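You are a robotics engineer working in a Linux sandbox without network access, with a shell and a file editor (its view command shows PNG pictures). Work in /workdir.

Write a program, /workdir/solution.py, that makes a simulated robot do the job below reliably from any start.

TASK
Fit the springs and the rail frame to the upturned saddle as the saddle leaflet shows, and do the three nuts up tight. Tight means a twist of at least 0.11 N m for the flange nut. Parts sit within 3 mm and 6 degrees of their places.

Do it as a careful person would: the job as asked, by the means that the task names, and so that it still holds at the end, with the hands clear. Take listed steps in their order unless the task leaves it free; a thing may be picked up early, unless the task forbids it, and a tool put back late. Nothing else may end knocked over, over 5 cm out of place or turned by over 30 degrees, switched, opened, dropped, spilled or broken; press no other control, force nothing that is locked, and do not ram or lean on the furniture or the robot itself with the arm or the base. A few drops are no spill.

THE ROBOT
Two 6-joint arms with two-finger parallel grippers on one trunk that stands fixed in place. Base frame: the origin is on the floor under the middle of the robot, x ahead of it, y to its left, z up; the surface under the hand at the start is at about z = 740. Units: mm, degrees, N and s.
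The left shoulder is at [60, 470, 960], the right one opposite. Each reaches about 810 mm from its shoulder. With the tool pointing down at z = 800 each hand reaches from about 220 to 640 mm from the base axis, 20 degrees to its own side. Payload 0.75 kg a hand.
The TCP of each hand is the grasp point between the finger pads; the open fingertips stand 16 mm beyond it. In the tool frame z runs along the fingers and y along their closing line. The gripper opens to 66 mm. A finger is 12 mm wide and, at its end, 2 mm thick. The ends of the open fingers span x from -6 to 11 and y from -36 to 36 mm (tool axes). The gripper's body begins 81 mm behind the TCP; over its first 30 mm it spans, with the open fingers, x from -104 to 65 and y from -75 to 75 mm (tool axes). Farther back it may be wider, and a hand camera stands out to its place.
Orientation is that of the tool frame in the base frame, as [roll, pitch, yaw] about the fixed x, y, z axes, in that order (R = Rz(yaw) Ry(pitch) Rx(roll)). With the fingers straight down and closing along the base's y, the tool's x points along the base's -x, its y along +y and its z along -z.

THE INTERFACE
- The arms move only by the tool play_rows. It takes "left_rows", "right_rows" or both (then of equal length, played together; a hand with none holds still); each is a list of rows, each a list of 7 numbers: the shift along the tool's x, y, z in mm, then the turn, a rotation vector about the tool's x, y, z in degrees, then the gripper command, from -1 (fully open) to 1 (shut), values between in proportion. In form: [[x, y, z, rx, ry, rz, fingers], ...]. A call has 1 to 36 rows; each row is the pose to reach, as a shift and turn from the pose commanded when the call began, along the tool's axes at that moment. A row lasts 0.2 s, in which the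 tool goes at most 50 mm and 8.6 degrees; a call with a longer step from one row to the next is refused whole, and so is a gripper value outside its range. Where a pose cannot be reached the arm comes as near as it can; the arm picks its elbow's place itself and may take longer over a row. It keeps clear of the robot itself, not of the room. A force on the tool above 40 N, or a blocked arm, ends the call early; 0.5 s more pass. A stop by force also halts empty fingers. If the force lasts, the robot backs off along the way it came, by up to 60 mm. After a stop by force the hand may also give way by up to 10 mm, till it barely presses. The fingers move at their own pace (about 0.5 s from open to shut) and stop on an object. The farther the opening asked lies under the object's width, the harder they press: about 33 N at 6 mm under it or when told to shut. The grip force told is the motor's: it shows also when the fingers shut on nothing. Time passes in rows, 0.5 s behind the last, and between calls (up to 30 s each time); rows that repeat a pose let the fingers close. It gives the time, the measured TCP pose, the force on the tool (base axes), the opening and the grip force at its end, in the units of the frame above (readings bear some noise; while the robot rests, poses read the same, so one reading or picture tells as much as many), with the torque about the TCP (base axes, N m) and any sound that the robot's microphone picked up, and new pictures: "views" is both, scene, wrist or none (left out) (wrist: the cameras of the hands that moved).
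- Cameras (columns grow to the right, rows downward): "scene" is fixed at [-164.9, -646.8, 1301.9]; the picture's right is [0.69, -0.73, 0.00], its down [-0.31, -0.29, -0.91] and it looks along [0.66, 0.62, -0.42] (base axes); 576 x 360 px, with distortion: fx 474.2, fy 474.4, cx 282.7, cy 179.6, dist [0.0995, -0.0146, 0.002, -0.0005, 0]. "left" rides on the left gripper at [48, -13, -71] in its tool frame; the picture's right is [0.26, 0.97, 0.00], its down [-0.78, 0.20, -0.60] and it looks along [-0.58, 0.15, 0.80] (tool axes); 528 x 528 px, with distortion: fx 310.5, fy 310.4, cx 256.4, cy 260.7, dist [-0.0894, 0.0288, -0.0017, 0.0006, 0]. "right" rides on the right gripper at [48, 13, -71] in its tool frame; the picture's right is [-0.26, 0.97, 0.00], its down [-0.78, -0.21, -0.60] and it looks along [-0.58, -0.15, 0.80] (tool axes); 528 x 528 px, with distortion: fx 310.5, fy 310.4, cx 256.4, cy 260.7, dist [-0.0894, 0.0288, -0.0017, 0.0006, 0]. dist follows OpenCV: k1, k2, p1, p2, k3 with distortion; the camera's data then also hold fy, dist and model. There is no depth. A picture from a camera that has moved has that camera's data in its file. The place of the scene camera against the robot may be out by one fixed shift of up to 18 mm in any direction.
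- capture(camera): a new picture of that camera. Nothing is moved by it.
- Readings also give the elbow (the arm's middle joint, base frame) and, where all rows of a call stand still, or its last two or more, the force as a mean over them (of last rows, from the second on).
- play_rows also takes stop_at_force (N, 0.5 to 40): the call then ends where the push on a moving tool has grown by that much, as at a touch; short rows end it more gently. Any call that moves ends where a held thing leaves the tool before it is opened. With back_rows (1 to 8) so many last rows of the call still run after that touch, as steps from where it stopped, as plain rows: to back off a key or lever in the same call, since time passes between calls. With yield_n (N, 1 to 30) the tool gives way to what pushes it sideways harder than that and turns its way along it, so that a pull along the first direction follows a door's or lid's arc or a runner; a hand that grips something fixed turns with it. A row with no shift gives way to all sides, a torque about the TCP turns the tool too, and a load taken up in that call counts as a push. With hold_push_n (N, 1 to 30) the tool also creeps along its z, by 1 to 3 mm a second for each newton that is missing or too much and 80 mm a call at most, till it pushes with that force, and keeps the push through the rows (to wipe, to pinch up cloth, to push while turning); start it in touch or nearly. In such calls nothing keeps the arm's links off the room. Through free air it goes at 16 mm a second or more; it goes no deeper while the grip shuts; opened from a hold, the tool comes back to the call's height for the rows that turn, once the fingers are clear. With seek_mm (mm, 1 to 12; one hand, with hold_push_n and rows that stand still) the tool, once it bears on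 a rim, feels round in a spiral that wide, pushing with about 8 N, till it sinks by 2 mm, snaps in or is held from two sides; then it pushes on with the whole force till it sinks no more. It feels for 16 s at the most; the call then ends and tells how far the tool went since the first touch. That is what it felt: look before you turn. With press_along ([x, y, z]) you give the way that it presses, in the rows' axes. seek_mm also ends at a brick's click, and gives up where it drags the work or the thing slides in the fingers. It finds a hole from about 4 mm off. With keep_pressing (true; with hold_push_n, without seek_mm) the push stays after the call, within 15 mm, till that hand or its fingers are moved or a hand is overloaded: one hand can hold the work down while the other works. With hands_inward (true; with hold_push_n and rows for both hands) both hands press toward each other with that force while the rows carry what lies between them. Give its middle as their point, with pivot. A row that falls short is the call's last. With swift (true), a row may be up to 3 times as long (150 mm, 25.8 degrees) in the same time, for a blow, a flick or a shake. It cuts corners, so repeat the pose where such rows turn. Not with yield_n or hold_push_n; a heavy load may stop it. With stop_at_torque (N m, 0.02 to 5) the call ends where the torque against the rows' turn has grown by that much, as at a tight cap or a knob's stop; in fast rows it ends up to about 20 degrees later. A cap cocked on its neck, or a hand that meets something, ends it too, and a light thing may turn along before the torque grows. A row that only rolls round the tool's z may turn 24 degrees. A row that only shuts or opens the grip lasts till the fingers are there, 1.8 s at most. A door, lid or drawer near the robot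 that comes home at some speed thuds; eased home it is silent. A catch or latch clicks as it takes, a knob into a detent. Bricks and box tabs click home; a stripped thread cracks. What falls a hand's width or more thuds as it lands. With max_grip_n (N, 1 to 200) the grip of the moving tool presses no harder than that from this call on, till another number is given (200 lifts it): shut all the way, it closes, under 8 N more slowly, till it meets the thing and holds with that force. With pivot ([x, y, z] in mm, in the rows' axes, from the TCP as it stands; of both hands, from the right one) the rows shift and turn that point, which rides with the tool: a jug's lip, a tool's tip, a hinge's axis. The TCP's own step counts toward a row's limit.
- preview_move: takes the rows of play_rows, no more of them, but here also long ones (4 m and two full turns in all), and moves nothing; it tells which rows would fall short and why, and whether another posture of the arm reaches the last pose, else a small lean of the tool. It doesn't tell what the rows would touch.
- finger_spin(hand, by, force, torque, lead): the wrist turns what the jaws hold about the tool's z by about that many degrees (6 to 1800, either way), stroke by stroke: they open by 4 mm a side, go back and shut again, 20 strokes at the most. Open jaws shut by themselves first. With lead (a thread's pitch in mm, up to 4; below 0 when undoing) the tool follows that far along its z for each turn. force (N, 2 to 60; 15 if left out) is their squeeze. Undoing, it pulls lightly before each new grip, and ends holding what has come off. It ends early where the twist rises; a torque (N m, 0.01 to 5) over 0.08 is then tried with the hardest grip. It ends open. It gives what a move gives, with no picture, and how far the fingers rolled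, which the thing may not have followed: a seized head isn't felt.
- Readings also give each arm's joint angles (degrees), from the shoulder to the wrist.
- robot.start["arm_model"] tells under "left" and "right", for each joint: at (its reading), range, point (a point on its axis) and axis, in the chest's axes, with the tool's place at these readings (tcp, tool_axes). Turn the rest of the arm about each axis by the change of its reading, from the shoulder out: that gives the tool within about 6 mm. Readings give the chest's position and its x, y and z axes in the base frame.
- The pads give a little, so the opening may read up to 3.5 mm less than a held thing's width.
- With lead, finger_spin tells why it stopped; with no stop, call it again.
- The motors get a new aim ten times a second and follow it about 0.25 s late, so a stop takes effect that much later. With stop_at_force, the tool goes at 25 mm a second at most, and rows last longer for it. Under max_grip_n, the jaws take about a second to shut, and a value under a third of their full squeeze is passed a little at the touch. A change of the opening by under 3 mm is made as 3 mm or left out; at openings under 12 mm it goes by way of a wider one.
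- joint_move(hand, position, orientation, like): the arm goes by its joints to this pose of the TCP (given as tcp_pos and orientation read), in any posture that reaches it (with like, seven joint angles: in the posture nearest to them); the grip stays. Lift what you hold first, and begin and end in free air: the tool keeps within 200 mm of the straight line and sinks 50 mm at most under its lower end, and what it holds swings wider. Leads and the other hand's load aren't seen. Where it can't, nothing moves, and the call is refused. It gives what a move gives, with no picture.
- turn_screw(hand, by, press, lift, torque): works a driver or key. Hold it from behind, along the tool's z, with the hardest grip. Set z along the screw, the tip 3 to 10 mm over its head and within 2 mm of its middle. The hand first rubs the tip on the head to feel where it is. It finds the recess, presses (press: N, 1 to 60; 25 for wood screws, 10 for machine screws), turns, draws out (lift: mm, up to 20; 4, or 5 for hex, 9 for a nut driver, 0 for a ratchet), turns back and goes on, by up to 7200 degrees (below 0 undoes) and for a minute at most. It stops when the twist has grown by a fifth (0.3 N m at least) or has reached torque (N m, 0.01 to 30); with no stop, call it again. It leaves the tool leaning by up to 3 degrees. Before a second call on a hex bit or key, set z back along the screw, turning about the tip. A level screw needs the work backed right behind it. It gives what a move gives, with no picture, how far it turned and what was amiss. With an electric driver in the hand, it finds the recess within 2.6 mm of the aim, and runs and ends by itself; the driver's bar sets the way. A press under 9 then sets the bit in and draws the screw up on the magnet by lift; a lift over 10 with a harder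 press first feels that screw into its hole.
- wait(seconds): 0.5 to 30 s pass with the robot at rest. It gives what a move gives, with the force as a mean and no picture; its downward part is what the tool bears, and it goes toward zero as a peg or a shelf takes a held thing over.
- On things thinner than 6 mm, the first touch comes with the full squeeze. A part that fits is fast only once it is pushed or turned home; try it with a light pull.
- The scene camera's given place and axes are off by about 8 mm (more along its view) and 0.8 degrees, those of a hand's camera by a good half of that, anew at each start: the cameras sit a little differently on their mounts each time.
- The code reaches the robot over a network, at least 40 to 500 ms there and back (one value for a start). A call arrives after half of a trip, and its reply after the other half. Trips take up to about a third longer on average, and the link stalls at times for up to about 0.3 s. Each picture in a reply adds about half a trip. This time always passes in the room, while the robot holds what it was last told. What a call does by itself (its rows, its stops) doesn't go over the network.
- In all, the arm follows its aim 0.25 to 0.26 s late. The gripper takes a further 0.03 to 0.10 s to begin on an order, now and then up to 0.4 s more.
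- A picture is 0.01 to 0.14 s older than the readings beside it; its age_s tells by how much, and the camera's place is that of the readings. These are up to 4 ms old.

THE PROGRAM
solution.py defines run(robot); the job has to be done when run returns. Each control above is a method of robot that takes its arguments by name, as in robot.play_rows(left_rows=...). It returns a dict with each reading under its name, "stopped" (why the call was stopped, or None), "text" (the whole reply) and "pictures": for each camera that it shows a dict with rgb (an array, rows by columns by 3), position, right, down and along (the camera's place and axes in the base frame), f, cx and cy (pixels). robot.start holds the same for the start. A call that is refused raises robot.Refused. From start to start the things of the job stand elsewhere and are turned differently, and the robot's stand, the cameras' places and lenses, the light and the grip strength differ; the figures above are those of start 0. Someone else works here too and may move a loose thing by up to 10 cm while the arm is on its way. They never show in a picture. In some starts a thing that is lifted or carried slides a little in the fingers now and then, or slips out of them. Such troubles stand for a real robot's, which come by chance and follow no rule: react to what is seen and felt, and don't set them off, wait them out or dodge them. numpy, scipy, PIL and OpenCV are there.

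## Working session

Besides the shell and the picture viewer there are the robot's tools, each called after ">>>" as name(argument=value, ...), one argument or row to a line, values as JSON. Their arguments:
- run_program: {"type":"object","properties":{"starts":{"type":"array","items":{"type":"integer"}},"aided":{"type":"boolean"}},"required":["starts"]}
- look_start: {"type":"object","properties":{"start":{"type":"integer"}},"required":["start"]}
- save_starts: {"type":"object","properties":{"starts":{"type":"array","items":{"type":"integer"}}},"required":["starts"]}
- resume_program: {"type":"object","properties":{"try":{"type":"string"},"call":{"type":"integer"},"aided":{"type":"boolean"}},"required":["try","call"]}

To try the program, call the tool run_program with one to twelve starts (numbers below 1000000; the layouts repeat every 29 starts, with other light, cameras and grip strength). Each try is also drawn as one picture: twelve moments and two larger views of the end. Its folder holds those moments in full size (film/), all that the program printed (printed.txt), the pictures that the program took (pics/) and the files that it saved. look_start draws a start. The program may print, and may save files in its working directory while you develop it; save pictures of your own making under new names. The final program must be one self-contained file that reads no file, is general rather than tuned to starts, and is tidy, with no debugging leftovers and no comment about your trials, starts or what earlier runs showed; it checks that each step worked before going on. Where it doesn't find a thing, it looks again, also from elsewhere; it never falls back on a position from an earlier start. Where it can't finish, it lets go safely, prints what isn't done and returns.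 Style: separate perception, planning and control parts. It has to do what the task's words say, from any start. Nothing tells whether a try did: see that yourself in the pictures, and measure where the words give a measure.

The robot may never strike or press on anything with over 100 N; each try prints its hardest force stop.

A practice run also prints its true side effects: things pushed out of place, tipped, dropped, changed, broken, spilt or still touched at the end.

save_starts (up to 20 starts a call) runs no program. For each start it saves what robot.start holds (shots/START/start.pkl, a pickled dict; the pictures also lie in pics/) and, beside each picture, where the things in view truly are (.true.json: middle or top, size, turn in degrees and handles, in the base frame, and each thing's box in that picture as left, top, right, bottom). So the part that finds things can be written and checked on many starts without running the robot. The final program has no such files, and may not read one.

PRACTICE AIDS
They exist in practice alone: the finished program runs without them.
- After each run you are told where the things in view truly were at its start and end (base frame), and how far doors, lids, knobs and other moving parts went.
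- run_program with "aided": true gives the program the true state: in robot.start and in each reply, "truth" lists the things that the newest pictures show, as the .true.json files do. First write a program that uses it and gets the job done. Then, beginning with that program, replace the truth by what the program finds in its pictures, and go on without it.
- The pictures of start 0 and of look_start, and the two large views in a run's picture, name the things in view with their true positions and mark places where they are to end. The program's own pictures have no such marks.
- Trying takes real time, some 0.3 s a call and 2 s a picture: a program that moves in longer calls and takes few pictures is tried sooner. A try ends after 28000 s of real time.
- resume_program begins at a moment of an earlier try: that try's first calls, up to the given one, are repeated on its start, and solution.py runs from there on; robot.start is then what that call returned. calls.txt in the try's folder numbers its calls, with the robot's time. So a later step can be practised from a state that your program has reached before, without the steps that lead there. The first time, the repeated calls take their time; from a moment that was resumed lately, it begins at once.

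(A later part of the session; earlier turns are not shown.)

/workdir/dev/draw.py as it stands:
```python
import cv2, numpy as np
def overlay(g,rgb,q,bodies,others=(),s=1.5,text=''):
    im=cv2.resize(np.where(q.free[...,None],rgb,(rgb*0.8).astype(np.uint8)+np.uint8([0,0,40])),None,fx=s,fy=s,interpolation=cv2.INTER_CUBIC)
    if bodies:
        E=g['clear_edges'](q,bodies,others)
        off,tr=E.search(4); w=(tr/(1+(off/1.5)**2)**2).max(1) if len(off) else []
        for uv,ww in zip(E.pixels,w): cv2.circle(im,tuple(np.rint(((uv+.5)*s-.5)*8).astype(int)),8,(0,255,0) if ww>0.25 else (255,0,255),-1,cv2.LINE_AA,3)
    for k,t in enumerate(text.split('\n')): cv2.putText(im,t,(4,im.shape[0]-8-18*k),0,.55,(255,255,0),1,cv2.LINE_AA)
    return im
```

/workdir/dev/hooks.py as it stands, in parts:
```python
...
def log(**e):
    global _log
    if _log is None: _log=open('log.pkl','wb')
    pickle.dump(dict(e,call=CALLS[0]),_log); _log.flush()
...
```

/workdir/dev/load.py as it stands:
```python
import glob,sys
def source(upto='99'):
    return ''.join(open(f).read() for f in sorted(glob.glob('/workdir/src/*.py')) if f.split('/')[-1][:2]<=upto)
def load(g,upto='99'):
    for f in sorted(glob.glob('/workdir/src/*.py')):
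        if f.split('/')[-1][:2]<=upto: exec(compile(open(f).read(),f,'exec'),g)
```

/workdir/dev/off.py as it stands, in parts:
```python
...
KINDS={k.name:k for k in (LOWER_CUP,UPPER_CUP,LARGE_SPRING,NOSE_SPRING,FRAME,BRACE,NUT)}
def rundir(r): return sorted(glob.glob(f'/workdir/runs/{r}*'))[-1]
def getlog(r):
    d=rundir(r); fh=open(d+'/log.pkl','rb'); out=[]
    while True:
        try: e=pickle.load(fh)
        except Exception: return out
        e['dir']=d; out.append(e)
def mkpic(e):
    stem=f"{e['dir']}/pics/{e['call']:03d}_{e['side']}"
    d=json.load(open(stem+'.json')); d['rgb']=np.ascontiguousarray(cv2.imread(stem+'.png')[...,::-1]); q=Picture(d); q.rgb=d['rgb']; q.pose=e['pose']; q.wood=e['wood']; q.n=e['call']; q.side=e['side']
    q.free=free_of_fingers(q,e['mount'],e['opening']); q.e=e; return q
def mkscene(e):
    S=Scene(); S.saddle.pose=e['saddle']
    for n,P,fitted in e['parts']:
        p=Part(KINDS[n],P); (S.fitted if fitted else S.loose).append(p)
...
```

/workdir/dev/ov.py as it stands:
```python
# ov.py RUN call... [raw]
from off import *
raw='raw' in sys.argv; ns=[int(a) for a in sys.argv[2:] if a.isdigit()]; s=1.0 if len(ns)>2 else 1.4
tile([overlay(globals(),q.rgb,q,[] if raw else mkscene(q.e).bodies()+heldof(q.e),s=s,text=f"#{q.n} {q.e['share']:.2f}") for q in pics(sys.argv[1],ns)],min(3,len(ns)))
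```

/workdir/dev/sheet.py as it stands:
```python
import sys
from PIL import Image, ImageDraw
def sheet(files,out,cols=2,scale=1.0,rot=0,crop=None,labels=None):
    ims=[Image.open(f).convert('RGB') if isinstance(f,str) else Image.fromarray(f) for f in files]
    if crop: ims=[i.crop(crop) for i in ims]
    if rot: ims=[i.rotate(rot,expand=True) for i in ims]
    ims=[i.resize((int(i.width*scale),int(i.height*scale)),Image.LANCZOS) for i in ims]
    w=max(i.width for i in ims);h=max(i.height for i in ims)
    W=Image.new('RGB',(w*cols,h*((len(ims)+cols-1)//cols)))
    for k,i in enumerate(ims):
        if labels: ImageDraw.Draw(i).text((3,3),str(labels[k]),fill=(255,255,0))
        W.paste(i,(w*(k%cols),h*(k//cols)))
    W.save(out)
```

>>> run_program(
  starts=[0,1,3,14,7,21],
  aided=true,
)

```text
start 0: the program ran to its end; ended at 1052 s after 362 calls; force stops 0; side effects: none; picture: runs/020_start0/film.png
truly, at the start (base frame, mm): spring cup middle [385.0, 200.0, 761.0], turned -90.0 degrees; spring cup middle [385.0, 340.0, 757.0], turned -90.0 degrees; large coil spring middle [301.0, 238.0, 770.0], turned 24.0 degrees; spring cup middle [460.0, 200.0, 761.0], turned -90.0 degrees; spring cup middle [460.0, 340.0, 757.0], turned -90.0 degrees; large coil spring middle [596.0, 147.0, 779.0], turned -131.0 degrees; small nose spring middle [609.0, -37.0, 769.0], turned -138.0 degrees; rail frame middle [400.0, -257.0, 764.0], turned 131.0 degrees; cross brace middle [550.0, 295.0, 760.0], turned -90.0 degrees; flange nut middle [555.0, -167.0, 762.0], turned -90.0 degrees; flange nut middle [555.0, -229.0, 762.0], turned -90.0 degrees; flange nut middle [555.0, -291.0, 762.0], turned -90.0 degrees; saddle top middle [455.0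, 15.0, 805.0], turned -90.0 degrees; saddle board middle [480.0, 10.0, 764.0], turned -90.0 degrees
truly, at the end (base frame, mm): spring cup middle [392.0, 91.0, 776.0], turned -75.0 degrees; spring cup middle [512.0, 90.0, 833.0], turned 165.0 degrees; large coil spring middle [512.0, 90.0, 805.0], turned -50.0 degrees; spring cup middle [512.0, 90.0, 776.0], turned 0.0 degrees; spring cup middle [392.0, 91.0, 833.0], turned -120.0 degrees; large coil spring middle [392.0, 90.0, 805.0], turned -146.0 degrees; rail frame middle [451.0, 5.0, 837.0], turned -90.0 degrees; cross brace middle [452.0, 91.0, 843.0], turned 0.0 degrees; flange nut middle [392.0, 91.0, 851.0], turned -103.0 degrees; cage nut middle [590.0, -515.0, 761.0], turned -90.0 degrees; cage nut middle [590.0, -580.0, 761.0], turned -90.0 degrees; saddle top middle [452.0, 15.0, 805.0], turned -90.0 degrees
c362 The saddle is assembled and its three nuts are tight.
real time 2147

start 1: the program ran to its end; ended at 1087 s after 307 calls; force stops 0; side effects: none; picture: runs/020_start1/film.png
truly, at the start (base frame, mm): spring cup middle [385.0, 100.0, 761.0], turned -90.0 degrees; spring cup middle [385.0, 240.0, 757.0], turned -90.0 degrees; large coil spring middle [307.0, -73.0, 770.0], turned -26.0 degrees; spring cup middle [460.0, 100.0, 761.0], turned -90.0 degrees; spring cup middle [460.0, 240.0, 757.0], turned -90.0 degrees; large coil spring middle [499.0, 168.0, 779.0], turned 99.0 degrees; small nose spring middle [308.0, 179.0, 760.0], turned 61.0 degrees; rail frame middle [365.0, -362.0, 763.0], turned -75.0 degrees; cross brace middle [550.0, 195.0, 760.0], turned -90.0 degrees; flange nut middle [555.0, -267.0, 762.0], turned -90.0 degrees; flange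 nut middle [555.0, -329.0, 762.0], turned -90.0 degrees; flange nut middle [555.0, -391.0, 762.0], turned -90.0 degrees; saddle top middle [455.0, -85.0, 805.0], turned -90.0 degrees; saddle board middle [480.0, -90.0, 764.0], turned -90.0 degrees
truly, at the end (base frame, mm): spring cup middle [385.0, 240.0, 757.0], turned -90.0 degrees; large coil spring middle [307.0, -73.0, 770.0], turned -26.0 degrees; spring cup middle [515.0, -13.0, 785.0], turned -105.0 degrees; spring cup middle [460.0, 240.0, 757.0], turned -90.0 degrees; large coil spring middle [499.0, 168.0, 779.0], turned 99.0 degrees; small nose spring middle [308.0, 179.0, 760.0], turned 61.0 degrees; rail frame middle [365.0, -362.0, 763.0], turned -75.0 degrees; cross brace middle [550.0, 195.0, 760.0], turned -90.0 degrees; flange nut middle [555.0, -267.0, 762.0], turned -90.0 degrees; flange nut middle [555.0, -329.0, 762.0], turned -90.0 degrees; flange nut middle [555.0, -391.0, 762.0], turned -90.0 degrees; saddle board middle [480.0, -90.0, 764.0], turned -90.0 degrees; saddle top middle [454.0, -87.0, 805.0], turned -91.0 degrees
c23 Setback: the lower spring cup is not held rightly.
c97 Setback: the lower spring cup cannot be found.
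c127 Setback: the lower spring cup cannot be found.
c156 Setback: the lower spring cup cannot be found.
c186 Setback: the lower spring cup cannot be found.
c216 Setback: the lower spring cup cannot be found.
c245 Setback: the lower spring cup cannot be found.
c275 Setback: the lower spring cup cannot be found.
c305 Setback: the lower spring cup cannot be found.
c307 Not done: the lower spring cup on the near stud is not fitted; the large spring on the far stud is not fitted; the large spring on the near stud is not fitted; the upper spring cup on the far stud is not fitted; the upper spring cup on the near stud is not fitted; the nose spring on the nose stud is not fitted; the rail frame is not fitted; the cross brace is not fitted; the flange nut on the far stud is not fitted; the flange nut on the near stud is not fitted; the flange nut on the nose stud is not fitted.
real time 1206

start 3: the program ran to its end; ended at 720 s after 191 calls; force stops 0; side effects: none; picture: runs/020_start3/film.png
truly, at the start (base frame, mm): spring cup middle [385.0, 250.0, 761.0], turned -90.0 degrees; spring cup middle [385.0, 390.0, 757.0], turned -90.0 degrees; large coil spring middle [313.0, 443.0, 770.0], turned 91.0 degrees; spring cup middle [460.0, 250.0, 761.0], turned -90.0 degrees; spring cup middle [460.0, 390.0, 757.0], turned -90.0 degrees; large coil spring middle [460.0, 320.0, 779.0], turned -90.0 degrees; small nose spring middle [301.0, 27.0, 751.0], turned -90.0 degrees; rail frame middle [425.0, -199.0, 773.0], turned -98.0 degrees; cross brace middle [550.0, 345.0, 760.0], turned -90.0 degrees; flange nut middle [555.0, -117.0, 762.0], turned -90.0 degrees; flange nut middle [555.0, -179.0, 762.0], turned -90.0 degrees; flange nut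 middle [555.0, -241.0, 762.0], turned -90.0 degrees; saddle top middle [455.0, 65.0, 805.0], turned -90.0 degrees; saddle board middle [480.0, 60.0, 764.0], turned -90.0 degrees
truly, at the end (base frame, mm): spring cup middle [432.0, 111.0, 776.0], turned -167.0 degrees; spring cup middle [515.0, 141.0, 836.0], turned -120.0 degrees; large coil spring middle [516.0, 140.0, 805.0], turned -26.0 degrees; spring cup middle [515.0, 141.0, 776.0], turned 2.0 degrees; spring cup middle [395.0, 141.0, 830.0], turned -120.0 degrees; large coil spring middle [395.0, 141.0, 802.0], turned -119.0 degrees; small nose spring middle [301.0, 27.0, 751.0], turned -90.0 degrees; rail frame middle [425.0, -199.0, 773.0], turned -98.0 degrees; cross brace middle [550.0, 345.0, 760.0], turned -90.0 degrees; flange nut middle [555.0, -117.0, 762.0], turned -90.0 degrees; flange nut middle [555.0, -179.0, 762.0], turned -90.0 degrees; flange nut middle [555.0, -241.0, 762.0], turned -90.0 degrees; cage nut middle [590.0, -465.0, 761.0], turned -90.0 degrees; saddle top middle [455.0, 65.0, 805.0], turned -90.0 degrees; cage nut middle [590.0, -530.0, 761.0], turned -90.0 degrees; dust shield middle [655.0, -465.0, 759.0], turned -90.0 degrees
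c103 Setback: the right arm was stopped on its way.
c115 Setback: the right arm was stopped on its way.
c127 Setback: the right arm was stopped on its way.
c139 Setback: the right arm was stopped on its way.
c151 Setback: the right arm was stopped on its way.
c163 Setback: the right arm was stopped on its way.
c175 Setback: the right arm was stopped on its way.
c188 Setback: the left arm was stopped on its way.
c191 Not done: the nose spring on the nose stud is not fitted; the rail frame is not fitted; the cross brace is not fitted; the flange nut on the far stud is not fitted; the flange nut on the near stud is not fitted; the flange nut on the nose stud is not fitted.
real time 891

start 14: the program ran to its end; ended at 1004 s after 342 calls; force stops 0; side effects: none; picture: runs/020_start14/film.png
truly, at the start (base frame, mm): spring cup middle [335.0, 50.0, 761.0], turned -90.0 degrees; spring cup middle [335.0, 190.0, 757.0], turned -90.0 degrees; large coil spring middle [394.0, 253.0, 770.0], turned -91.0 degrees; spring cup middle [410.0, 50.0, 761.0], turned -90.0 degrees; spring cup middle [410.0, 190.0, 757.0], turned -90.0 degrees; large coil spring middle [464.0, 251.0, 770.0], turned 81.0 degrees; small nose spring middle [274.0, 258.0, 760.0], turned -121.0 degrees; rail frame middle [365.0, -443.0, 764.0], turned -6.0 degrees; cross brace middle [500.0, 145.0, 760.0], turned -90.0 degrees; flange nut middle [505.0, -317.0, 762.0], turned -90.0 degrees; flange nut middle [505.0, -379.0, 762.0], turned -90.0 degrees; flange nut middle [505.0, -441.0, 762.0], turned -90.0 degrees; saddle top middle [405.0, -135.0, 805.0], turned -90.0 degrees; saddle board middle [430.0, -140.0, 764.0], turned -90.0 degrees; saddle leaflet middle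 [700.0, -415.0, 873.0], turned -90.0 degrees
truly, at the end (base frame, mm): spring cup middle [463.0, -59.0, 776.0], turned -119.0 degrees; spring cup middle [343.0, -60.0, 833.0], turned -30.0 degrees; large coil spring middle [343.0, -60.0, 805.0], turned -61.0 degrees; spring cup middle [463.0, -60.0, 833.0], turned -45.0 degrees; large coil spring middle [463.0, -60.0, 805.0], turned 111.0 degrees; small nose spring middle [404.0, -229.0, 792.0], turned -140.0 degrees; rail frame middle [403.0, -145.0, 837.0], turned -90.0 degrees; cross brace middle [403.0, -59.0, 843.0], turned 0.0 degrees; flange nut middle [403.0, -229.0, 821.0], turned -98.0 degrees; flange nut middle [463.0, -59.0, 851.0], turned -156.0 degrees; saddle board middle [430.0, -141.0, 764.0], turned -90.0 degrees; saddle top middle [403.0, -135.0, 805.0], turned -90.0 degrees; saddle leaflet middle [700.0, -415.0, 873.0], turned -90.0 degrees
c342 The saddle is assembled and its three nuts are tight.
real time 2094

start 7: the program ran to its end; ended at 1353 s after 454 calls; force stops 0; side effects: none; picture: runs/020_start7/film.png
truly, at the start (base frame, mm): spring cup middle [435.0, 200.0, 761.0], turned -90.0 degrees; spring cup middle [435.0, 340.0, 757.0], turned -90.0 degrees; large coil spring middle [435.0, 270.0, 779.0], turned -90.0 degrees; spring cup middle [510.0, 200.0, 761.0], turned -90.0 degrees; spring cup middle [510.0, 340.0, 757.0], turned -90.0 degrees; large coil spring middle [354.0, 223.0, 770.0], turned 103.0 degrees; small nose spring middle [483.0, 258.0, 769.0], turned 170.0 degrees; rail frame middle [482.0, -266.0, 764.0], turned 177.0 degrees; cross brace middle [600.0, 295.0, 760.0], turned -90.0 degrees; flange nut middle [605.0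, -167.0, 762.0], turned -90.0 degrees; flange nut middle [605.0, -229.0, 762.0], turned -90.0 degrees; flange nut middle [605.0, -291.0, 762.0], turned -90.0 degrees; saddle top middle [505.0, 15.0, 805.0], turned -90.0 degrees; saddle board middle [530.0, 10.0, 764.0], turned -90.0 degrees
truly, at the end (base frame, mm): spring cup middle [439.0, 92.0, 776.0], turned -73.0 degrees; spring cup middle [439.0, 92.0, 833.0], turned -118.0 degrees; large coil spring middle [558.0, 94.0, 805.0], turned -44.0 degrees; spring cup middle [559.0, 94.0, 776.0], turned -28.0 degrees; spring cup middle [559.0, 94.0, 833.0], turned -59.0 degrees; large coil spring middle [439.0, 92.0, 805.0], turned 104.0 degrees; small nose spring middle [503.0, -76.0, 792.0], turned -159.0 degrees; rail frame middle [501.0, 8.0, 837.0], turned -89.0 degrees; cross brace middle [499.0, 94.0, 843.0], turned 1.0 degrees; flange nut middle [503.0, -77.0, 821.0], turned -82.0 degrees; flange nut middle [440.0, 92.0, 851.0], turned -90.0 degrees; flange nut middle [560.0, 94.0, 851.0], turned 180.0 degrees; cage nut middle [640.0, -515.0, 761.0], turned -90.0 degrees
c109 Setback: the left arm was stopped on its way.
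c192 Setback: the board is not where it was.
c206 Setback: the flange nut is not where it was.
c454 The saddle is assembled and its three nuts are tight.
real time 2757

start 21: the program ran to its end; ended at 1337 s after 464 calls; force stops 0; side effects: none; picture: runs/020_start21/film.png
truly, at the start (base frame, mm): spring cup middle [385.0, 50.0, 761.0], turned -90.0 degrees; spring cup middle [385.0, 190.0, 757.0], turned -90.0 degrees; large coil spring middle [317.0, 248.0, 770.0], turned 160.0 degrees; spring cup middle [460.0, 50.0, 761.0], turned -90.0 degrees; spring cup middle [460.0, 190.0, 757.0], turned -90.0 degrees; large coil spring middle [302.0, -85.0, 770.0], turned 37.0 degrees; small nose spring middle [472.0, 254.0, 760.0], turned -29.0 degrees; rail frame middle [440.0, -391.0, 782.0], turned -90.0 degrees; cross brace middle [550.0, 145.0, 760.0], turned -90.0 degrees; flange nut middle [555.0, -317.0, 762.0], turned -90.0 degrees; flange nut middle [555.0, -379.0, 762.0], turned -90.0 degrees; flange nut middle [555.0, -441.0, 762.0], turned -90.0 degrees; saddle top middle [455.0, -135.0, 805.0], turned -90.0 degrees; saddle board middle [480.0, -140.0, 764.0], turned -90.0 degrees
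truly, at the end (base frame, mm): large coil spring middle [392.0, -60.0, 805.0], turned -159.0 degrees; spring cup middle [512.0, -59.0, 833.0], turned -31.0 degrees; large coil spring middle [511.0, -60.0, 805.0], turned 51.0 degrees; small nose spring middle [453.0, -229.0, 792.0], turned -87.0 degrees; rail frame middle [452.0, -145.0, 837.0], turned -90.0 degrees; cross brace middle [452.0, -59.0, 843.0], turned 0.0 degrees; flange nut middle [453.0, -229.0, 821.0], turned -109.0 degrees; flange nut middle [512.0, -59.0, 851.0], turned -173.0 degrees; saddle board middle [479.0, -140.0, 764.0], turned -90.0 degrees; saddle top middle [452.0, -135.0, 805.0], turned -90.0 degrees
c199 Setback: the flange nut is not held rightly.
c464 The saddle is assembled and its three nuts are tight.
real time 2984
```

```bash
cd /workdir && grep -v "^  see#" runs/020_start1/trace.txt | sed -n 1,140p | cut -c1-210 | awk 'NR>12'
```

```text
  r c13 t30 rt30 tip [24.7 -250.7 202.8] err [0.0 0.4 0.4 -0.0 -0.2 0.0] q [15 -51 57 3 91 0] F [12 5 3] tw -0.00 op 66.0
  r c14 t33 rt32 tip [-146.1 -309.0 201.7] err [0.1 -0.6 -0.6 -0.1 0.1 -0.1] q [13 -85 104 3 77 1] F [2 0 -1] tw 0.01 op 66.0
  FOUND rail frame [-117.5 -262.3 14.4] [-11 -6 15]
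  FOUND large spring [-172.9 16.2 -9.0] [-0 -0 -0]
  FOUND large spring [19.0 258.4 0.0] [0 0 0]
  FOUND upper spring cup [-95.5 329.9 4.0] [0 0 -0]
  FOUND upper spring cup [-20.2 330.0 4.0] [-0 -0 0]
  FOUND lower spring cup [-95.2 189.7 8.0] [0 -0 -0]
  FOUND lower spring cup [-20.0 189.7 8.0] [0 -0 0]
  FOUND cross brace [70.5 285.5 9.0] [0 0 90]
  FOUND nose spring [-172.2 268.0 -9.0] [-0 0 -0]
  FOUND flange nut [75.4 -177.2 8.0] [-0 -0 4]
  FOUND flange nut [75.4 -239.3 8.0] [-0 -0 -0]
  FOUND flange nut [75.5 -301.3 8.0] [-0 -0 -1]
PLAN lower spring cup right cost 0.7+1.8 pitch 25->25 yaw 60->30 from [-95.2 189.7 8.0] to [35.0 80.0 28.0]
  r c15 t64 rt119 tip [-95.9 189.1 63.2] err [-0.3 -0.9 1.2 0.1 0.0 0.1] q [59 -25 39 3 52 -2] F [-2 -2 -0] tw -0.01 op 66.0
    fit(pin_down) #15 share 0.67 n 123 d [0.6 0.7 -1.0 0.1 -0.6 0.0] at [-94.6 190.3 7.0] tilt [-0.6 -0.1]
    fit(_resight) #15 share 0.64 n 123 d [-0.0 -0.1 0.0 0.0 0.0 0.0] at [-95.1 189.7 8.0] tilt [0.0 0.0]
  r c16 t66 rt122 tip [-95.2 190.1 22.0] err [-0.2 0.4 0.1 0.1 -0.1 0.1] q [59 -21 40 2 47 -2] F [7 12 -2] tw 0.01 op 54.0
    fit(pin_down) #16 share 0.63 n 136 d [0.4 0.4 -0.5 -0.0 0.1 0.0] at [-94.7 190.1 7.5] tilt [0.1 0.0]
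    fit(_resight) #16 share 0.58 n 136 d [-0.1 -0.1 0.0 0.0 0.0 0.0] at [-95.1 189.7 8.0] tilt [-0.0 0.0]
  r c17 t68 rt123 tip [-95.7 190.4 7.9] err [-0.6 0.7 1.1 0.0 0.2 -0.0] q [59 -19 40 3 46 -2] F [2 4 -1] tw 0.04 op 54.0
  set_opening 0 c18 t70 rt125 -> 40.8 gf 30.7
  r c19 t72 rt128 tip [-94.6 190.4 33.4] err [-0.4 0.7 -4.9 -0.2 0.1 0.1] q [59 -21 39 3 49 -2] F [10 17 -3] tw 0.03 op 40.8
    fit(_find_in_hand) #19 share 0.69 n 112 d [0.7 1.0 -0.0 0.2 -0.2 0.0] at [-94.2 191.1 32.8] tilt [-0.0 -0.1]
    fit(_find_in_hand) #19 share 0.70 n 113 d [0.9 1.2 -0.3 0.5 -0.4 0.1] at [-94.0 191.3 32.6] tilt [-0.2 -0.4]
    IN HAND hold [0.0 -0.1 1.7 0.0 -0.4 -0.1]
  r c20 t75 rt132 tip [35.7 79.2 129.6] err [1.3 -0.5 -0.9 -0.1 0.0 0.0] q [46 -29 35 -6 63 18] F [3 3 1] tw 0.00 op 40.8
  _thread (np.float64(84.2),)
  _align (np.float64(88.7), 1.0)
  r c21 t77 rt134 tip [33.6 79.3 116.5] err [-0.8 -0.4 -0.5 -0.1 -0.1 0.0] q [46 -29 37 -6 60 18] F [-7 -8 -2] tw 0.02 op 40.8
    fit(_find_in_hand) #21 share 0.69 n 111 d [0.6 0.3 -0.1 0.4 -0.4 0.0] at [34.7 80.0 116.1] tilt [-0.4 -0.2]
    fit(_find_in_hand) #21 share 0.69 n 111 d [1.0 0.5 -0.4 0.7 -0.8 -0.2] at [35.1 80.2 115.8] tilt [-0.8 -0.5]
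    IN HAND hold [-0.1 -0.1 1.8 -0.1 -0.7 -0.0] miss [0.2 -0.1 -88.1 -0.2 0.4 -0.2]
  r c22 t80 rt140 tip [34.5 79.2 105.3] err [0.3 -0.3 1.6 -0.1 0.0 -0.1] q [46 -28 37 -6 59 19] F [-10 -10 -3] tw 0.02 op 40.8
    fit(_find_in_hand) #22 share 0.72 n 112 d [0.6 0.2 0.0 0.3 -1.2 -0.0] at [35.5 79.1 104.9] tilt [-0.8 0.0]
    fit(_find_in_hand) #22 share 0.72 n 112 d [0.9 0.3 -0.2 0.4 -1.4 0.3] at [35.8 79.2 104.7] tilt [-1.0 -0.1]
    IN HAND hold [-0.1 -0.2 1.7 0.2 -1.5 -0.2] miss [-0.7 -0.1 -76.9 0.0 0.8 0.2]
  _lower (4.0,)
  r c23 t84 rt149 tip [39.5 81.6 36.3] err [5.1 2.5 7.8 1.0 -1.2 0.1] q [46 -22 40 -6 50 20] F [15 14 -1] tw 0.05 op 35.6
SAY c23 t84 rt149 Setback: the lower spring cup is not held rightly.
JOB recover c23 t84 rt149
  set_opening 49.6 c24 t86 rt152 -> 49.6 gf 0.1
  r c25 t89 rt154 tip [39.8 82.8 130.3] err [0.3 0.4 -4.5 -0.2 0.2 0.0] q [46 -28 33 -5 63 17] F [1 0 -2] tw -0.04 op 49.6
STEP fit lower spring cup on the far stud c25 t89 rt154
JOB survey c25 t89 rt154
  r c26 t94 rt157 tip [-183.9 -289.5 240.2] err [0.5 0.2 0.2 -0.1 0.1 0.0] q [19 -96 108 2 80 18] F [3 1 2] tw -0.02 op 49.6
  l c27 t97 rt160 tip [-143.2 167.9 204.2] err [2.0 1.2 0.5 -0.2 -0.1 -0.0] q [-56 -49 53 3 89 -0] F [6 -8 3] tw -0.05 op 66.0
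  l c28 t100 rt162 tip [-2.2 190.9 185.9] err [-2.4 -1.0 0.3 0.0 0.1 -0.1] q [-43 -43 47 2 75 -0] F [-4 5 -3] tw 0.05 op 66.0
  l c29 t103 rt165 tip [30.1 330.8 204.4] err [-0.2 0.2 0.6 0.2 0.1 -0.1] q [-28 -43 43 3 94 -0] F [-2 1 -1] tw 0.03 op 66.0
  l c30 t106 rt167 tip [-154.8 358.2 203.3] err [0.5 0.6 -0.4 -0.0 0.1 -0.0] q [-39 -77 95 2 76 -0] F [-0 0 -2] tw -0.02 op 66.0
  l c31 t109 rt169 tip [-173.7 472.0 242.5] err [0.9 -0.5 -1.2 0.2 0.2 0.0] q [-21 -96 107 3 78 -21] F [4 -2 2] tw 0.01 op 66.0
  r c32 t112 rt172 tip [-153.1 -95.0 202.6] err [-0.8 -1.2 0.2 -0.0 0.0 -0.2] q [45 -66 80 2 83 -2] F [-4 -4 -3] tw -0.03 op 49.6
  r c33 t116 rt174 tip [11.9 -84.4 191.1] err [-2.0 -0.1 -0.6 -0.2 0.3 0.3] q [33 -46 50 3 83 -2] F [-3 -2 -2] tw -0.02 op 49.6
  r c34 t118 rt176 tip [25.0 -253.2 202.7] err [0.1 -0.5 0.2 -0.0 -0.1 -0.0] q [15 -51 57 2 90 -2] F [-0 -0 -1] tw -0.01 op 49.6
  r c35 t122 rt179 tip [-145.3 -309.4 201.7] err [0.2 1.5 -0.7 -0.1 -0.0 0.3] q [13 -85 104 2 77 -2] F [4 1 0] tw 0.03 op 49.6
  FOUND rail frame [-117.4 -262.3 14.3] [-11 -6 15]
  FOUND large spring [-172.1 11.6 4.3] [-3 -0 0]
  FOUND large spring [19.0 258.6 0.0] [0 -0 -0]
  FOUND upper spring cup [-95.5 329.9 4.0] [0 0 -0]
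  FOUND upper spring cup [-20.2 330.1 4.0] [-0 -0 0]
  FOUND lower spring cup [-19.9 189.7 8.0] [-0 0 -0]
  FOUND cross brace [70.5 285.5 9.0] [0 0 90]
  FOUND nose spring [-172.7 268.8 -1.9] [-3 0 -0]
  FOUND flange nut [75.4 -177.2 8.0] [0 -0 -0]
  FOUND flange nut [75.6 -239.3 8.0] [0 -0 -2]
  FOUND flange nut [75.5 -301.4 8.0] [0 0 0]
  l c36 t144 rt209 tip [-164.1 97.4 137.0] err [-0.2 0.5 0.5 0.1 0.1 0.2] q [-64 -35 42 5 86 29] F [1 -0 0] tw 0.04 op 66.0
  l c37 t146 rt212 tip [-166.9 241.3 136.0] err [0.6 0.2 -0.7 0.1 -0.1 -0.2] q [-55 -60 85 5 68 29] F [4 -3 0] tw 0.02 op 66.0
  l c38 t149 rt215 tip [-173.0 383.9 135.7] err [0.9 0.4 -0.9 0.0 -0.0 -0.1] q [-39 -77 110 5 61 29] F [1 -2 -2] tw -0.06 op 66.0
  l c39 t152 rt217 tip [-39.8 380.6 137.3] err [-1.3 -0.5 0.6 -0.1 0.2 0.0] q [-28 -58 81 5 70 29] F [-6 3 -2] tw 0.02 op 66.0
  l c40 t155 rt220 tip [-33.1 239.9 138.1] err [-0.1 0.1 1.3 0.0 0.0 0.2] q [-42 -42 55 5 81 29] F [1 -0 -1] tw -0.00 op 66.0
  l c41 t157 rt222 tip [-32.8 130.5 126.7] err [0.7 2.0 1.0 0.1 -0.3 0.0] q [-48 -35 44 -3 72 36] F [4 -5 2] tw 0.04 op 66.0
  l c42 t160 rt225 tip [90.0 152.7 107.3] err [0.4 -0.6 0.5 0.2 -0.0 -0.2] q [-35 -23 29 -14 64 43] F [-5 3 -2] tw -0.01 op 66.0
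  l c43 t163 rt227 tip [89.4 267.2 123.2] err [0.2 0.3 -2.4 0.0 -0.1 -0.0] q [-29 -32 40 -3 73 35] F [14 -7 0] tw 0.02 op 66.0
  l c44 t165 rt229 tip [90.6 388.6 132.6] err [-1.5 0.7 -1.2 0.1 0.2 0.2] q [-20 -37 47 3 80 31] F [-3 1 -3] tw -0.03 op 66.0
  l c45 t170 rt234 tip [-175.4 473.8 243.8] err [-0.4 1.2 -0.3 -0.0 0.3 -0.1] q [-21 -96 107 2 78 -21] F [-2 1 -1] tw -0.01 op 66.0
  r c46 t173 rt237 tip [-189.2 -347.9 136.3] err [0.2 -0.0 1.0 0.2 -0.1 -0.2] q [3 -89 123 6 62 27] F [5 1 0] tw 0.02 op 49.6
  r c47 t176 rt239 tip [-193.2 -218.1 135.4] err [-1.0 -1.5 0.1 -0.1 0.2 -0.0] q [31 -81 114 5 63 27] F [-3 -2 -1] tw 0.02 op 49.6
  r c48 t179 rt242 tip [-191.5 -82.1 135.0] err [-0.8 -1.1 -0.4 -0.2 0.1 0.2] q [49 -65 92 5 69 27] F [-2 -4 -2] tw 0.02 op 49.6
  r c49 t182 rt245 tip [-52.5 -74.7 135.5] err [-0.5 0.7 0.1 0.0 -0.0 0.1] q [37 -46 62 5 80 28] F [-3 -3 -0] tw -0.04 op 49.6
  r c50 t184 rt247 tip [-52.1 -212.7 134.8] err [-0.2 -0.6 -0.4 0.1 0.1 -0.2] q [21 -60 84 5 71 27] F [3 2 -2] tw 0.03 op 49.6
  r c51 t187 rt250 tip [-49.3 -348.1 135.5] err [-0.3 -0.5 0.3 -0.2 -0.1 0.1] q [2 -65 92 5 68 27] F [2 1 -2] tw -0.01 op 49.6
  r c52 t190 rt252 tip [90.3 -345.8 135.8] err [-0.9 1.2 0.5 0.1 0.1 0.0] q [1 -38 48 5 86 28] F [-9 1 -2] tw -0.05 op 49.6
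  r c53 t192 rt255 tip [77.3 -207.5 133.2] err [-0.6 -0.4 0.8 -0.1 0.1 0.1] q [18 -39 49 3 82 30] F [-11 -3 -4] tw 0.02 op 49.6
  r c54 t195 rt257 tip [55.7 -70.6 123.3] err [-0.6 1.0 -0.5 -0.0 -0.0 -0.1] q [34 -36 46 -3 73 35] F [8 5 1] tw -0.01 op 49.6
  r c55 t202 rt264 tip [-185.7 -288.2 239.2] err [-0.1 0.2 -1.4 0.0 0.1 -0.2] q [19 -96 108 3 80 19] F [5 2 -0] tw -0.00 op 49.6
PLAN lower spring cup left cost 1.4+3.6 pitch 30->30 yaw -0->-15 from [-19.9 189.7 8.0] to [33.8 78.5 28.0]
  l c56 t206 rt268 tip [-20.6 189.4 61.9] err [-0.6 -0.3 -0.3 -0.1 0.2 0.1] q [-53 -42 76 38 41 -77] F [-2 3 -1] tw 0.04 op 66.0
    fit(pin_down) #56 share 0.70 n 124 d [0.3 0.1 -0.2 -0.0 -0.3 0.0] at [-19.7 189.8 7.8] tilt [-0.3 0.0]
    fit(_resight) #56 share 0.69 n 125 d [-0.0 -0.0 0.0 0.0 0.0 0.0] at [-19.9 189.8 8.0] tilt [0.0 -0.0]
  l c57 t208 rt270 tip [-18.7 189.4 23.2] err [1.2 -0.4 1.2 -0.1 -0.1 0.1] q [-53 -38 77 42 37 -81] F [3 -3 -1] tw 0.10 op 54.0
    fit(pin_down) #57 share 0.66 n 137 d [0.0 -0.0 -0.0 -0.0 -0.2 0.0] at [-19.8 189.7 8.0] tilt [-0.2 0.0]
    fit(_resight) #57 share 0.65 n 137 d [-0.0 -0.0 0.0 0.0 0.0 0.0] at [-19.9 189.7 8.0] tilt [-0.0 -0.0]
  l c58 t211 rt272 tip [-21.1 191.1 6.5] err [-1.2 1.3 -0.8 0.1 0.3 0.1] q [-53 -36 77 43 36 -83] F [-2 1 -1] tw 0.05 op 54.0
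  set_opening 0 c59 t212 rt274 -> 40.8 gf 31.4
  l c60 t214 rt277 tip [-20.8 189.4 38.0] err [0.3 -0.6 1.1 -0.3 -0.3 0.0] q [-53 -40 78 41 38 -80] F [3 -4 -2] tw 0.06 op 40.8
    fit(_find_in_hand) #60 share 0.72 n 104 d [0.4 0.2 -0.2 -0.0 -0.7 0.0] at [-18.7 189.6 39.0] tilt [-1.0 0.4]
    fit(_find_in_hand) #60 share 0.72 n 105 d [1.0 0.2 -0.4 0.0 -1.1 0.1] at [-18.2 189.7 38.7] tilt [-1.4 0.3]
    IN HAND hold [-1.6 0.2 0.7 0.1 -0.9 -0.1]
  l c61 t217 rt281 tip [30.7 80.2 131.1] err [-0.9 1.3 1.7 0.1 0.3 0.3] q [-54 -26 30 22 62 -44] F [-8 12 -2] tw 0.08 op 40.8
  _thread (np.float64(84.2),)
  _align (np.float64(88.7), 1.0)
  l c62 t219 rt284 tip [31.8 79.4 110.8] err [-0.3 0.6 -5.0 0.2 0.1 0.0] q [-54 -25 33 23 59 -44] F [10 -14 2] tw -0.00 op 40.8
    fit(_find_in_hand) #62 share 0.72 n 103 d [0.4 -0.1 -0.2 -0.4 -0.4 -0.0] at [33.2 78.7 112.2] tilt [-0.0 0.1]
    fit(_find_in_hand) #62 share 0.70 n 105 d [0.8 -0.2 -0.4 -0.5 -0.7 0.2] at [33.6 78.6 112.0] tilt [-0.3 0.2]
    IN HAND hold [-1.8 0.1 0.9 0.3 -1.0 -0.2] miss [0.7 -0.2 -84.2 0.1 0.0 0.1]
  l c63 t221 rt288 tip [31.5 78.3 116.6] err [-0.5 -0.5 0.7 -0.2 0.0 0.0] q [-54 -25 31 22 60 -44] F [5 -6 1] tw 0.01 op 40.8
    fit(_find_in_hand) #63 share 0.74 n 103 d [0.3 -0.0 -0.1 -0.3 -0.4 0.0] at [33.6 78.0 117.6] tilt [0.0 0.3]
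    fit(_find_in_hand) #63 share 0.73 n 105 d [0.5 -0.1 -0.2 -0.4 -0.5 0.2] at [33.8 77.9 117.5] tilt [-0.1 0.4]
    IN HAND hold [-1.7 0.1 0.8 0.3 -1.0 -0.3] miss [0.4 0.4 -89.6 0.3 -0.0 -0.1]
  l c64 t224 rt293 tip [33.6 78.5 107.3] err [1.4 -0.2 5.0 -0.3 -0.1 0.1] q [-53 -24 32 23 59 -45] F [-10 14 -1] tw 0.04 op 40.8
    fit(_find_in_hand) #64 share 0.73 n 105 d [0.3 -0.0 -0.1 -0.3 -0.7 0.0] at [35.3 78.1 107.9] tilt [-0.4 0.3]
    fit(_find_in_hand) #64 share 0.74 n 105 d [0.5 -0.0 -0.2 -0.4 -0.8 0.2] at [35.5 78.1 107.8] tilt [-0.5 0.4]
    IN HAND hold [-1.7 0.1 0.8 0.3 -1.3 -0.3] miss [-1.3 0.4 -79.9 0.3 0.4 -0.0]
  _lower (4.0,)
  l c65 t228 rt301 tip [33.3 78.4 30.9] err [1.2 -0.5 3.8 -0.2 -0.2 0.1] q [-53 -18 35 25 51 -49] F [-8 11 1] tw 0.05 op 40.8
    fit(_find_in_hand) #65 share 0.57 n 91 d [-0.4 0.0 0.4 -0.5 -1.6 -0.0] at [34.5 77.7 32.4] tilt [-1.2 0.5]
    fit(_find_in_hand) #65 share 0.58 n 93 d [-0.7 0.1 0.6 -0.4 -1.4 -0.0] at [34.2 77.8 32.6] tilt [-1.1 0.4]
    IN HAND hold [-1.4 -0.0 0.0 0.3 -2.4 -0.2] miss [-0.9 0.7 -4.4 0.5 1.2 -0.3]
  l c66 t230 rt308 tip [34.8 77.2 31.0] err [2.2 -1.5 8.3 -0.3 -0.5 0.1] q [-53 -17 33 23 52 -47] F [2 -3 5] tw -0.06 op 40.8
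    fit(_find_in_hand) #66 share 0.57 n 94 d [-0.3 0.1 0.3 -0.5 -1.6 -0.0] at [35.4 76.8 32.5] tilt [-1.0 0.4]
    fit(_find_in_hand) #66 share 0.54 n 96 d [-0.7 0.4 0.8 0.2 -2.2 -0.4] at [35.0 77.1 33.0] tilt [-1.5 -0.2]
    IN HAND hold [-1.2 0.0 -0.3 0.2 -2.9 -0.2] miss [-0.7 0.6 -4.5 0.4 1.0 -0.7]
  _let_go ()
  l c67 t231 rt315 tip [34.5 77.0 31.0] err [0.1 -0.1 0.0 -0.1 0.0 0.1] q [-53 -17 33 23 52 -47] F [8 -12 2] tw 0.04 op 40.8
  set_opening 54.0 c68 t232 rt317 -> 54.0 gf 0.0
  l c69 t234 rt319 tip [34.6 76.3 63.3] err [-0.4 -0.2 -3.2 -0.0 0.0 -0.1] q [-53 -20 32 22 56 -45] F [11 -14 -3] tw 0.07 op 54.0
```

```bash
cd /workdir && python3 dev/ov.py 020_start1/ 22 23 62 2>&1 | tail -3; python3 dev/ov.py 020_start1 22 23 62; grep -n "Setback\|TEXT" runs/020_start3/trace.txt | head -8 | cut -c1-420
```

```text
    d=rundir(r); fh=open(d+'/log.pkl','rb'); out=[]
                    ~~~~^^^^^^^^^^^^^^^^^^^
NotADirectoryError: [Errno 20] Not a directory: '/workdir/runs/020_start1/trace.txt/log.pkl'
125:   c39 TEXT {'hold_push_n': 4, 'seek_mm': 3, 'press_along': [0.049719717826807903, 0.08513675997799994, 0.9951279725541188], 'views': 'wrist'} stopped in row 3 (left hand): it sank and bears again, or is held from two sides; the commanded pose is now the measured one |  []
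352:SAY c103 t324 rt490 Setback: the right arm was stopped on its way.
383:SAY c115 t378 rt547 Setback: the right arm was stopped on its way.
414:SAY c127 t433 rt602 Setback: the right arm was stopped on its way.
445:SAY c139 t487 rt656 Setback: the right arm was stopped on its way.
476:SAY c151 t541 rt707 Setback: the right arm was stopped on its way.
507:SAY c163 t596 rt764 Setback: the right arm was stopped on its way.
538:SAY c175 t651 rt822 Setback: the right arm was stopped on its way.Traceback (most recent call last):
  File "/workdir/dev/ov.py", line 4, in <module>
    tile([overlay(globals(),q.rgb,q,[] if raw else mkscene(q.e).bodies()+heldof(q.e),s=s,text=f"#{q.n} {q.e['share']:.2f}") for q in pics(sys.argv[1],ns)],min(3,len(ns)))
                                                                                                                                     ~~~~^^^^^^^^^^^^^^^^
  File "/workdir/dev/off.py", line 26, in pics
    def pics(r,ns=None): return [mkpic(e) for e in getlog(r) if e['kind']=='see' and (ns is None or e['call'] in ns)]
                                 ~~~~~^^^
  File "/workdir/dev/off.py", line 17, in mkpic
    d=json.load(open(stem+'.json')); d['rgb']=np.ascontiguousarray(cv2.imread(stem+'.png')[...,::-1]); q=Picture(d); q.rgb=d['rgb']; q.pose=e['pose']; q.wood=e['wood']; q.n=e['call']; q.side=e['side']
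                ~~~~^^^^^^^^^^^^^^
FileNotFoundError: [Errno 2] No such file or directory: '/workdir/runs/020_start14/pics/023_right.json'
```

View /workdir/tmp/a.png

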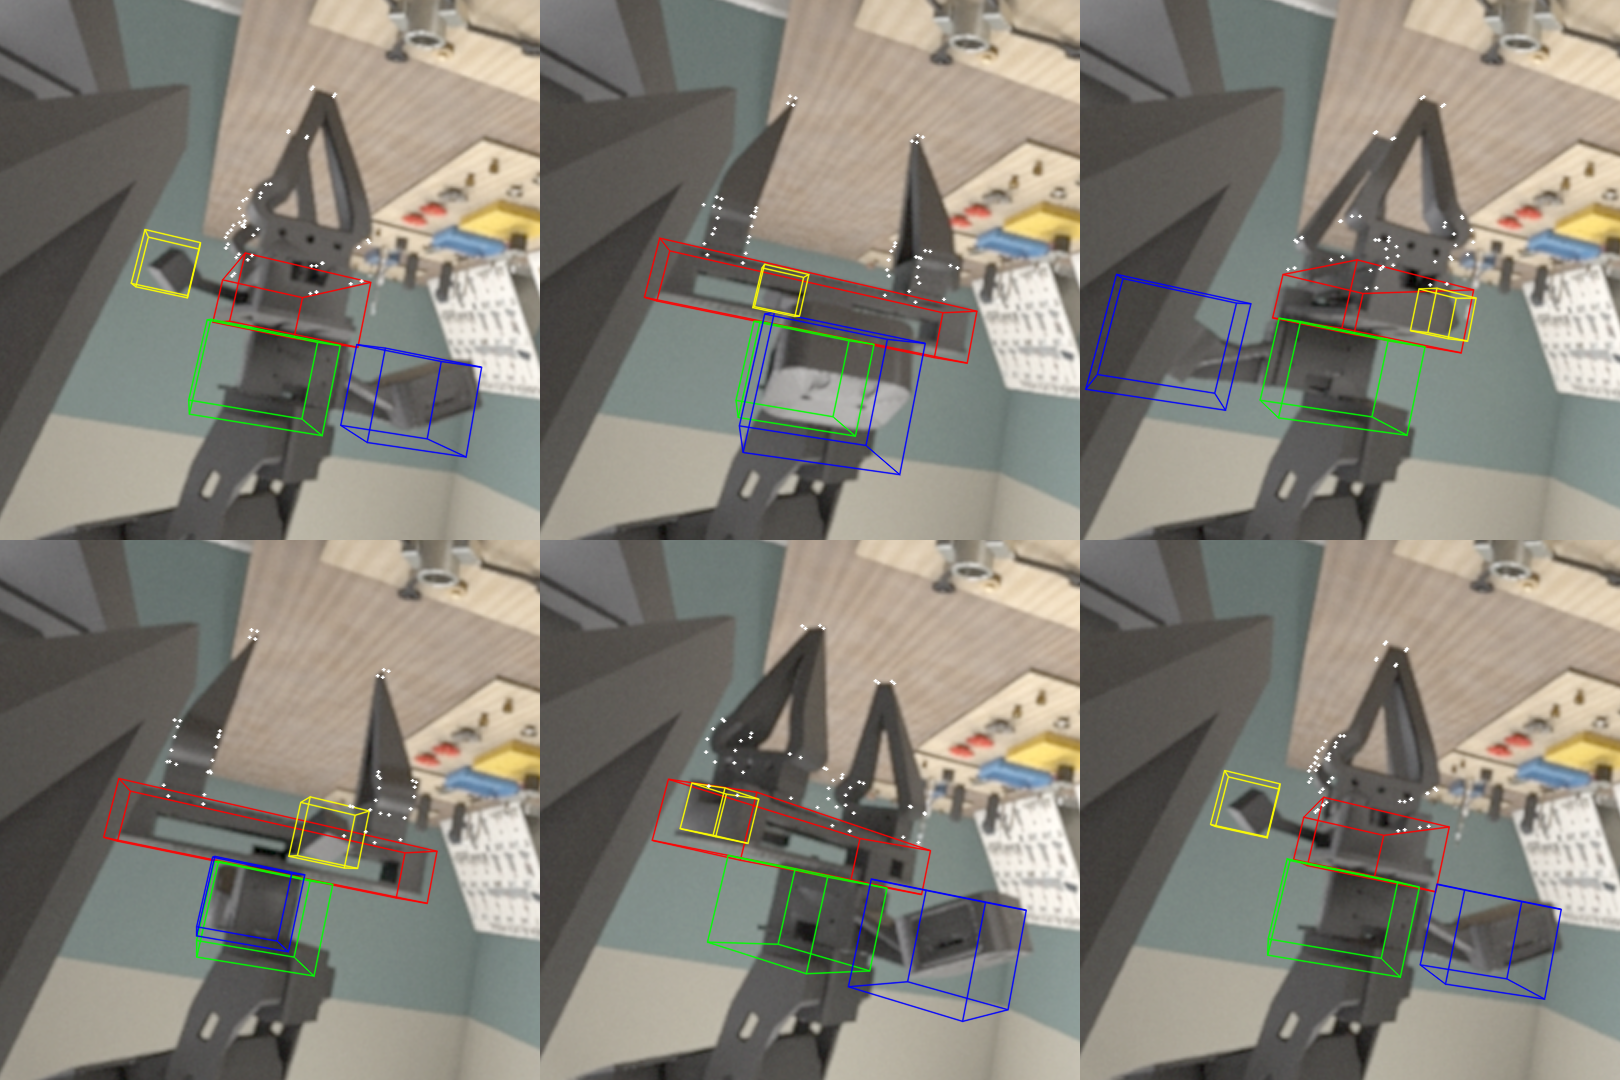

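```bash
cd /workdir && python3 - <<'EOF'
s=open('dev/off.py').read()
s=s.replace("def rundir(r): return sorted(glob.glob(f'/workdir/runs/{r}*'))[-1]","def rundir(r): return sorted(glob.glob(f'/workdir/runs/{r}*'))[-1] if '_' not in r else '/workdir/runs/%s_start%s'%tuple(r.split('_'))")
open('dev/off.py','w').write(s)
EOF
ls runs/020_start1/pics | grep png | tr '\n' ' ' | cut -c1-900; echo; grep -o "see#[0-9]* [a-z]*" runs/020_start1/trace.txt | head -30 | tr '\n' ' '; ls runs/020_start14/pics | grep -c png;  grep -c "see#" runs/020_start14/trace.txt
```

```text
000_left.png 000_right.png 000_scene.png 003_left.png 004_left.png 006_left.png 007_left.png 009_left.png 013_right.png 014_right.png 016_right.png 017_right.png 019_right.png 020_right.png 022_right.png 026_right.png 029_right.png 030_right.png 031_right.png 037_left.png 039_left.png 040_left.png 042_left.png 045_right.png 046_right.png 048_right.png 049_right.png 050_left.png 052_left.png 053_left.png 054_left.png 056_left.png 057_left.png 058_left.png 060_left.png 061_left.png 064_right.png 065_right.png 066_right.png 067_right.png 069_right.png 070_right.png 071_right.png 072_right.png 074_right.png 076_left.png 078_left.png 081_left.png 084_left.png 085_left.png 086_left.png 087_left.png 088_left.png 092_left.png 093_left.png 094_left.png 095_left.png 097_left.png 099_right.png 100_right.png 101_right.png 103_right.png 104_left.png 106_left.png 107_left.png 108_left.png 109_left.png

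see#3 left see#4 left see#5 left see#6 left see#7 left see#10 right see#11 right see#12 right see#13 right see#14 right see#15 right see#16 right see#19 right see#21 right see#22 right see#23 right see#27 left see#28 left see#29 left see#30 left see#32 right see#33 right see#34 right see#35 right see#36 left see#37 left see#38 left see#39 left see#40 left see#41 left 152
149
```

```bash
cd /workdir && python3 - <<'EOF'
s=open('dev/off.py').read()
a=s.index('def getlog'); b=s.index('    d=json.load(open(stem')
s=s[:a]+'''def getlog(r):
    d=rundir(r); fh=open(d+'/log.pkl','rb'); out=[]
    while True:
        try: out.append(pickle.load(fh))
        except Exception: break
    calls=[e['call'] for e in out if e['kind']=='call' and e['args'].get('views')]
    files=sorted(glob.glob(d+'/pics/*t.png'),key=lambda p:int(p.split('/')[-1].split('_')[0]))[-len(calls):]
    M=dict(zip(calls,files))
    for e in out: e['stem']=M.get(e['call'],'')[:-4]
    return out
def mkpic(e):
    stem=e['stem']
'''+s[b:]
open('dev/off.py','w').write(s)
EOF
python3 dev/ov.py 020_1 22 23 62
```

```text
(no output)
```

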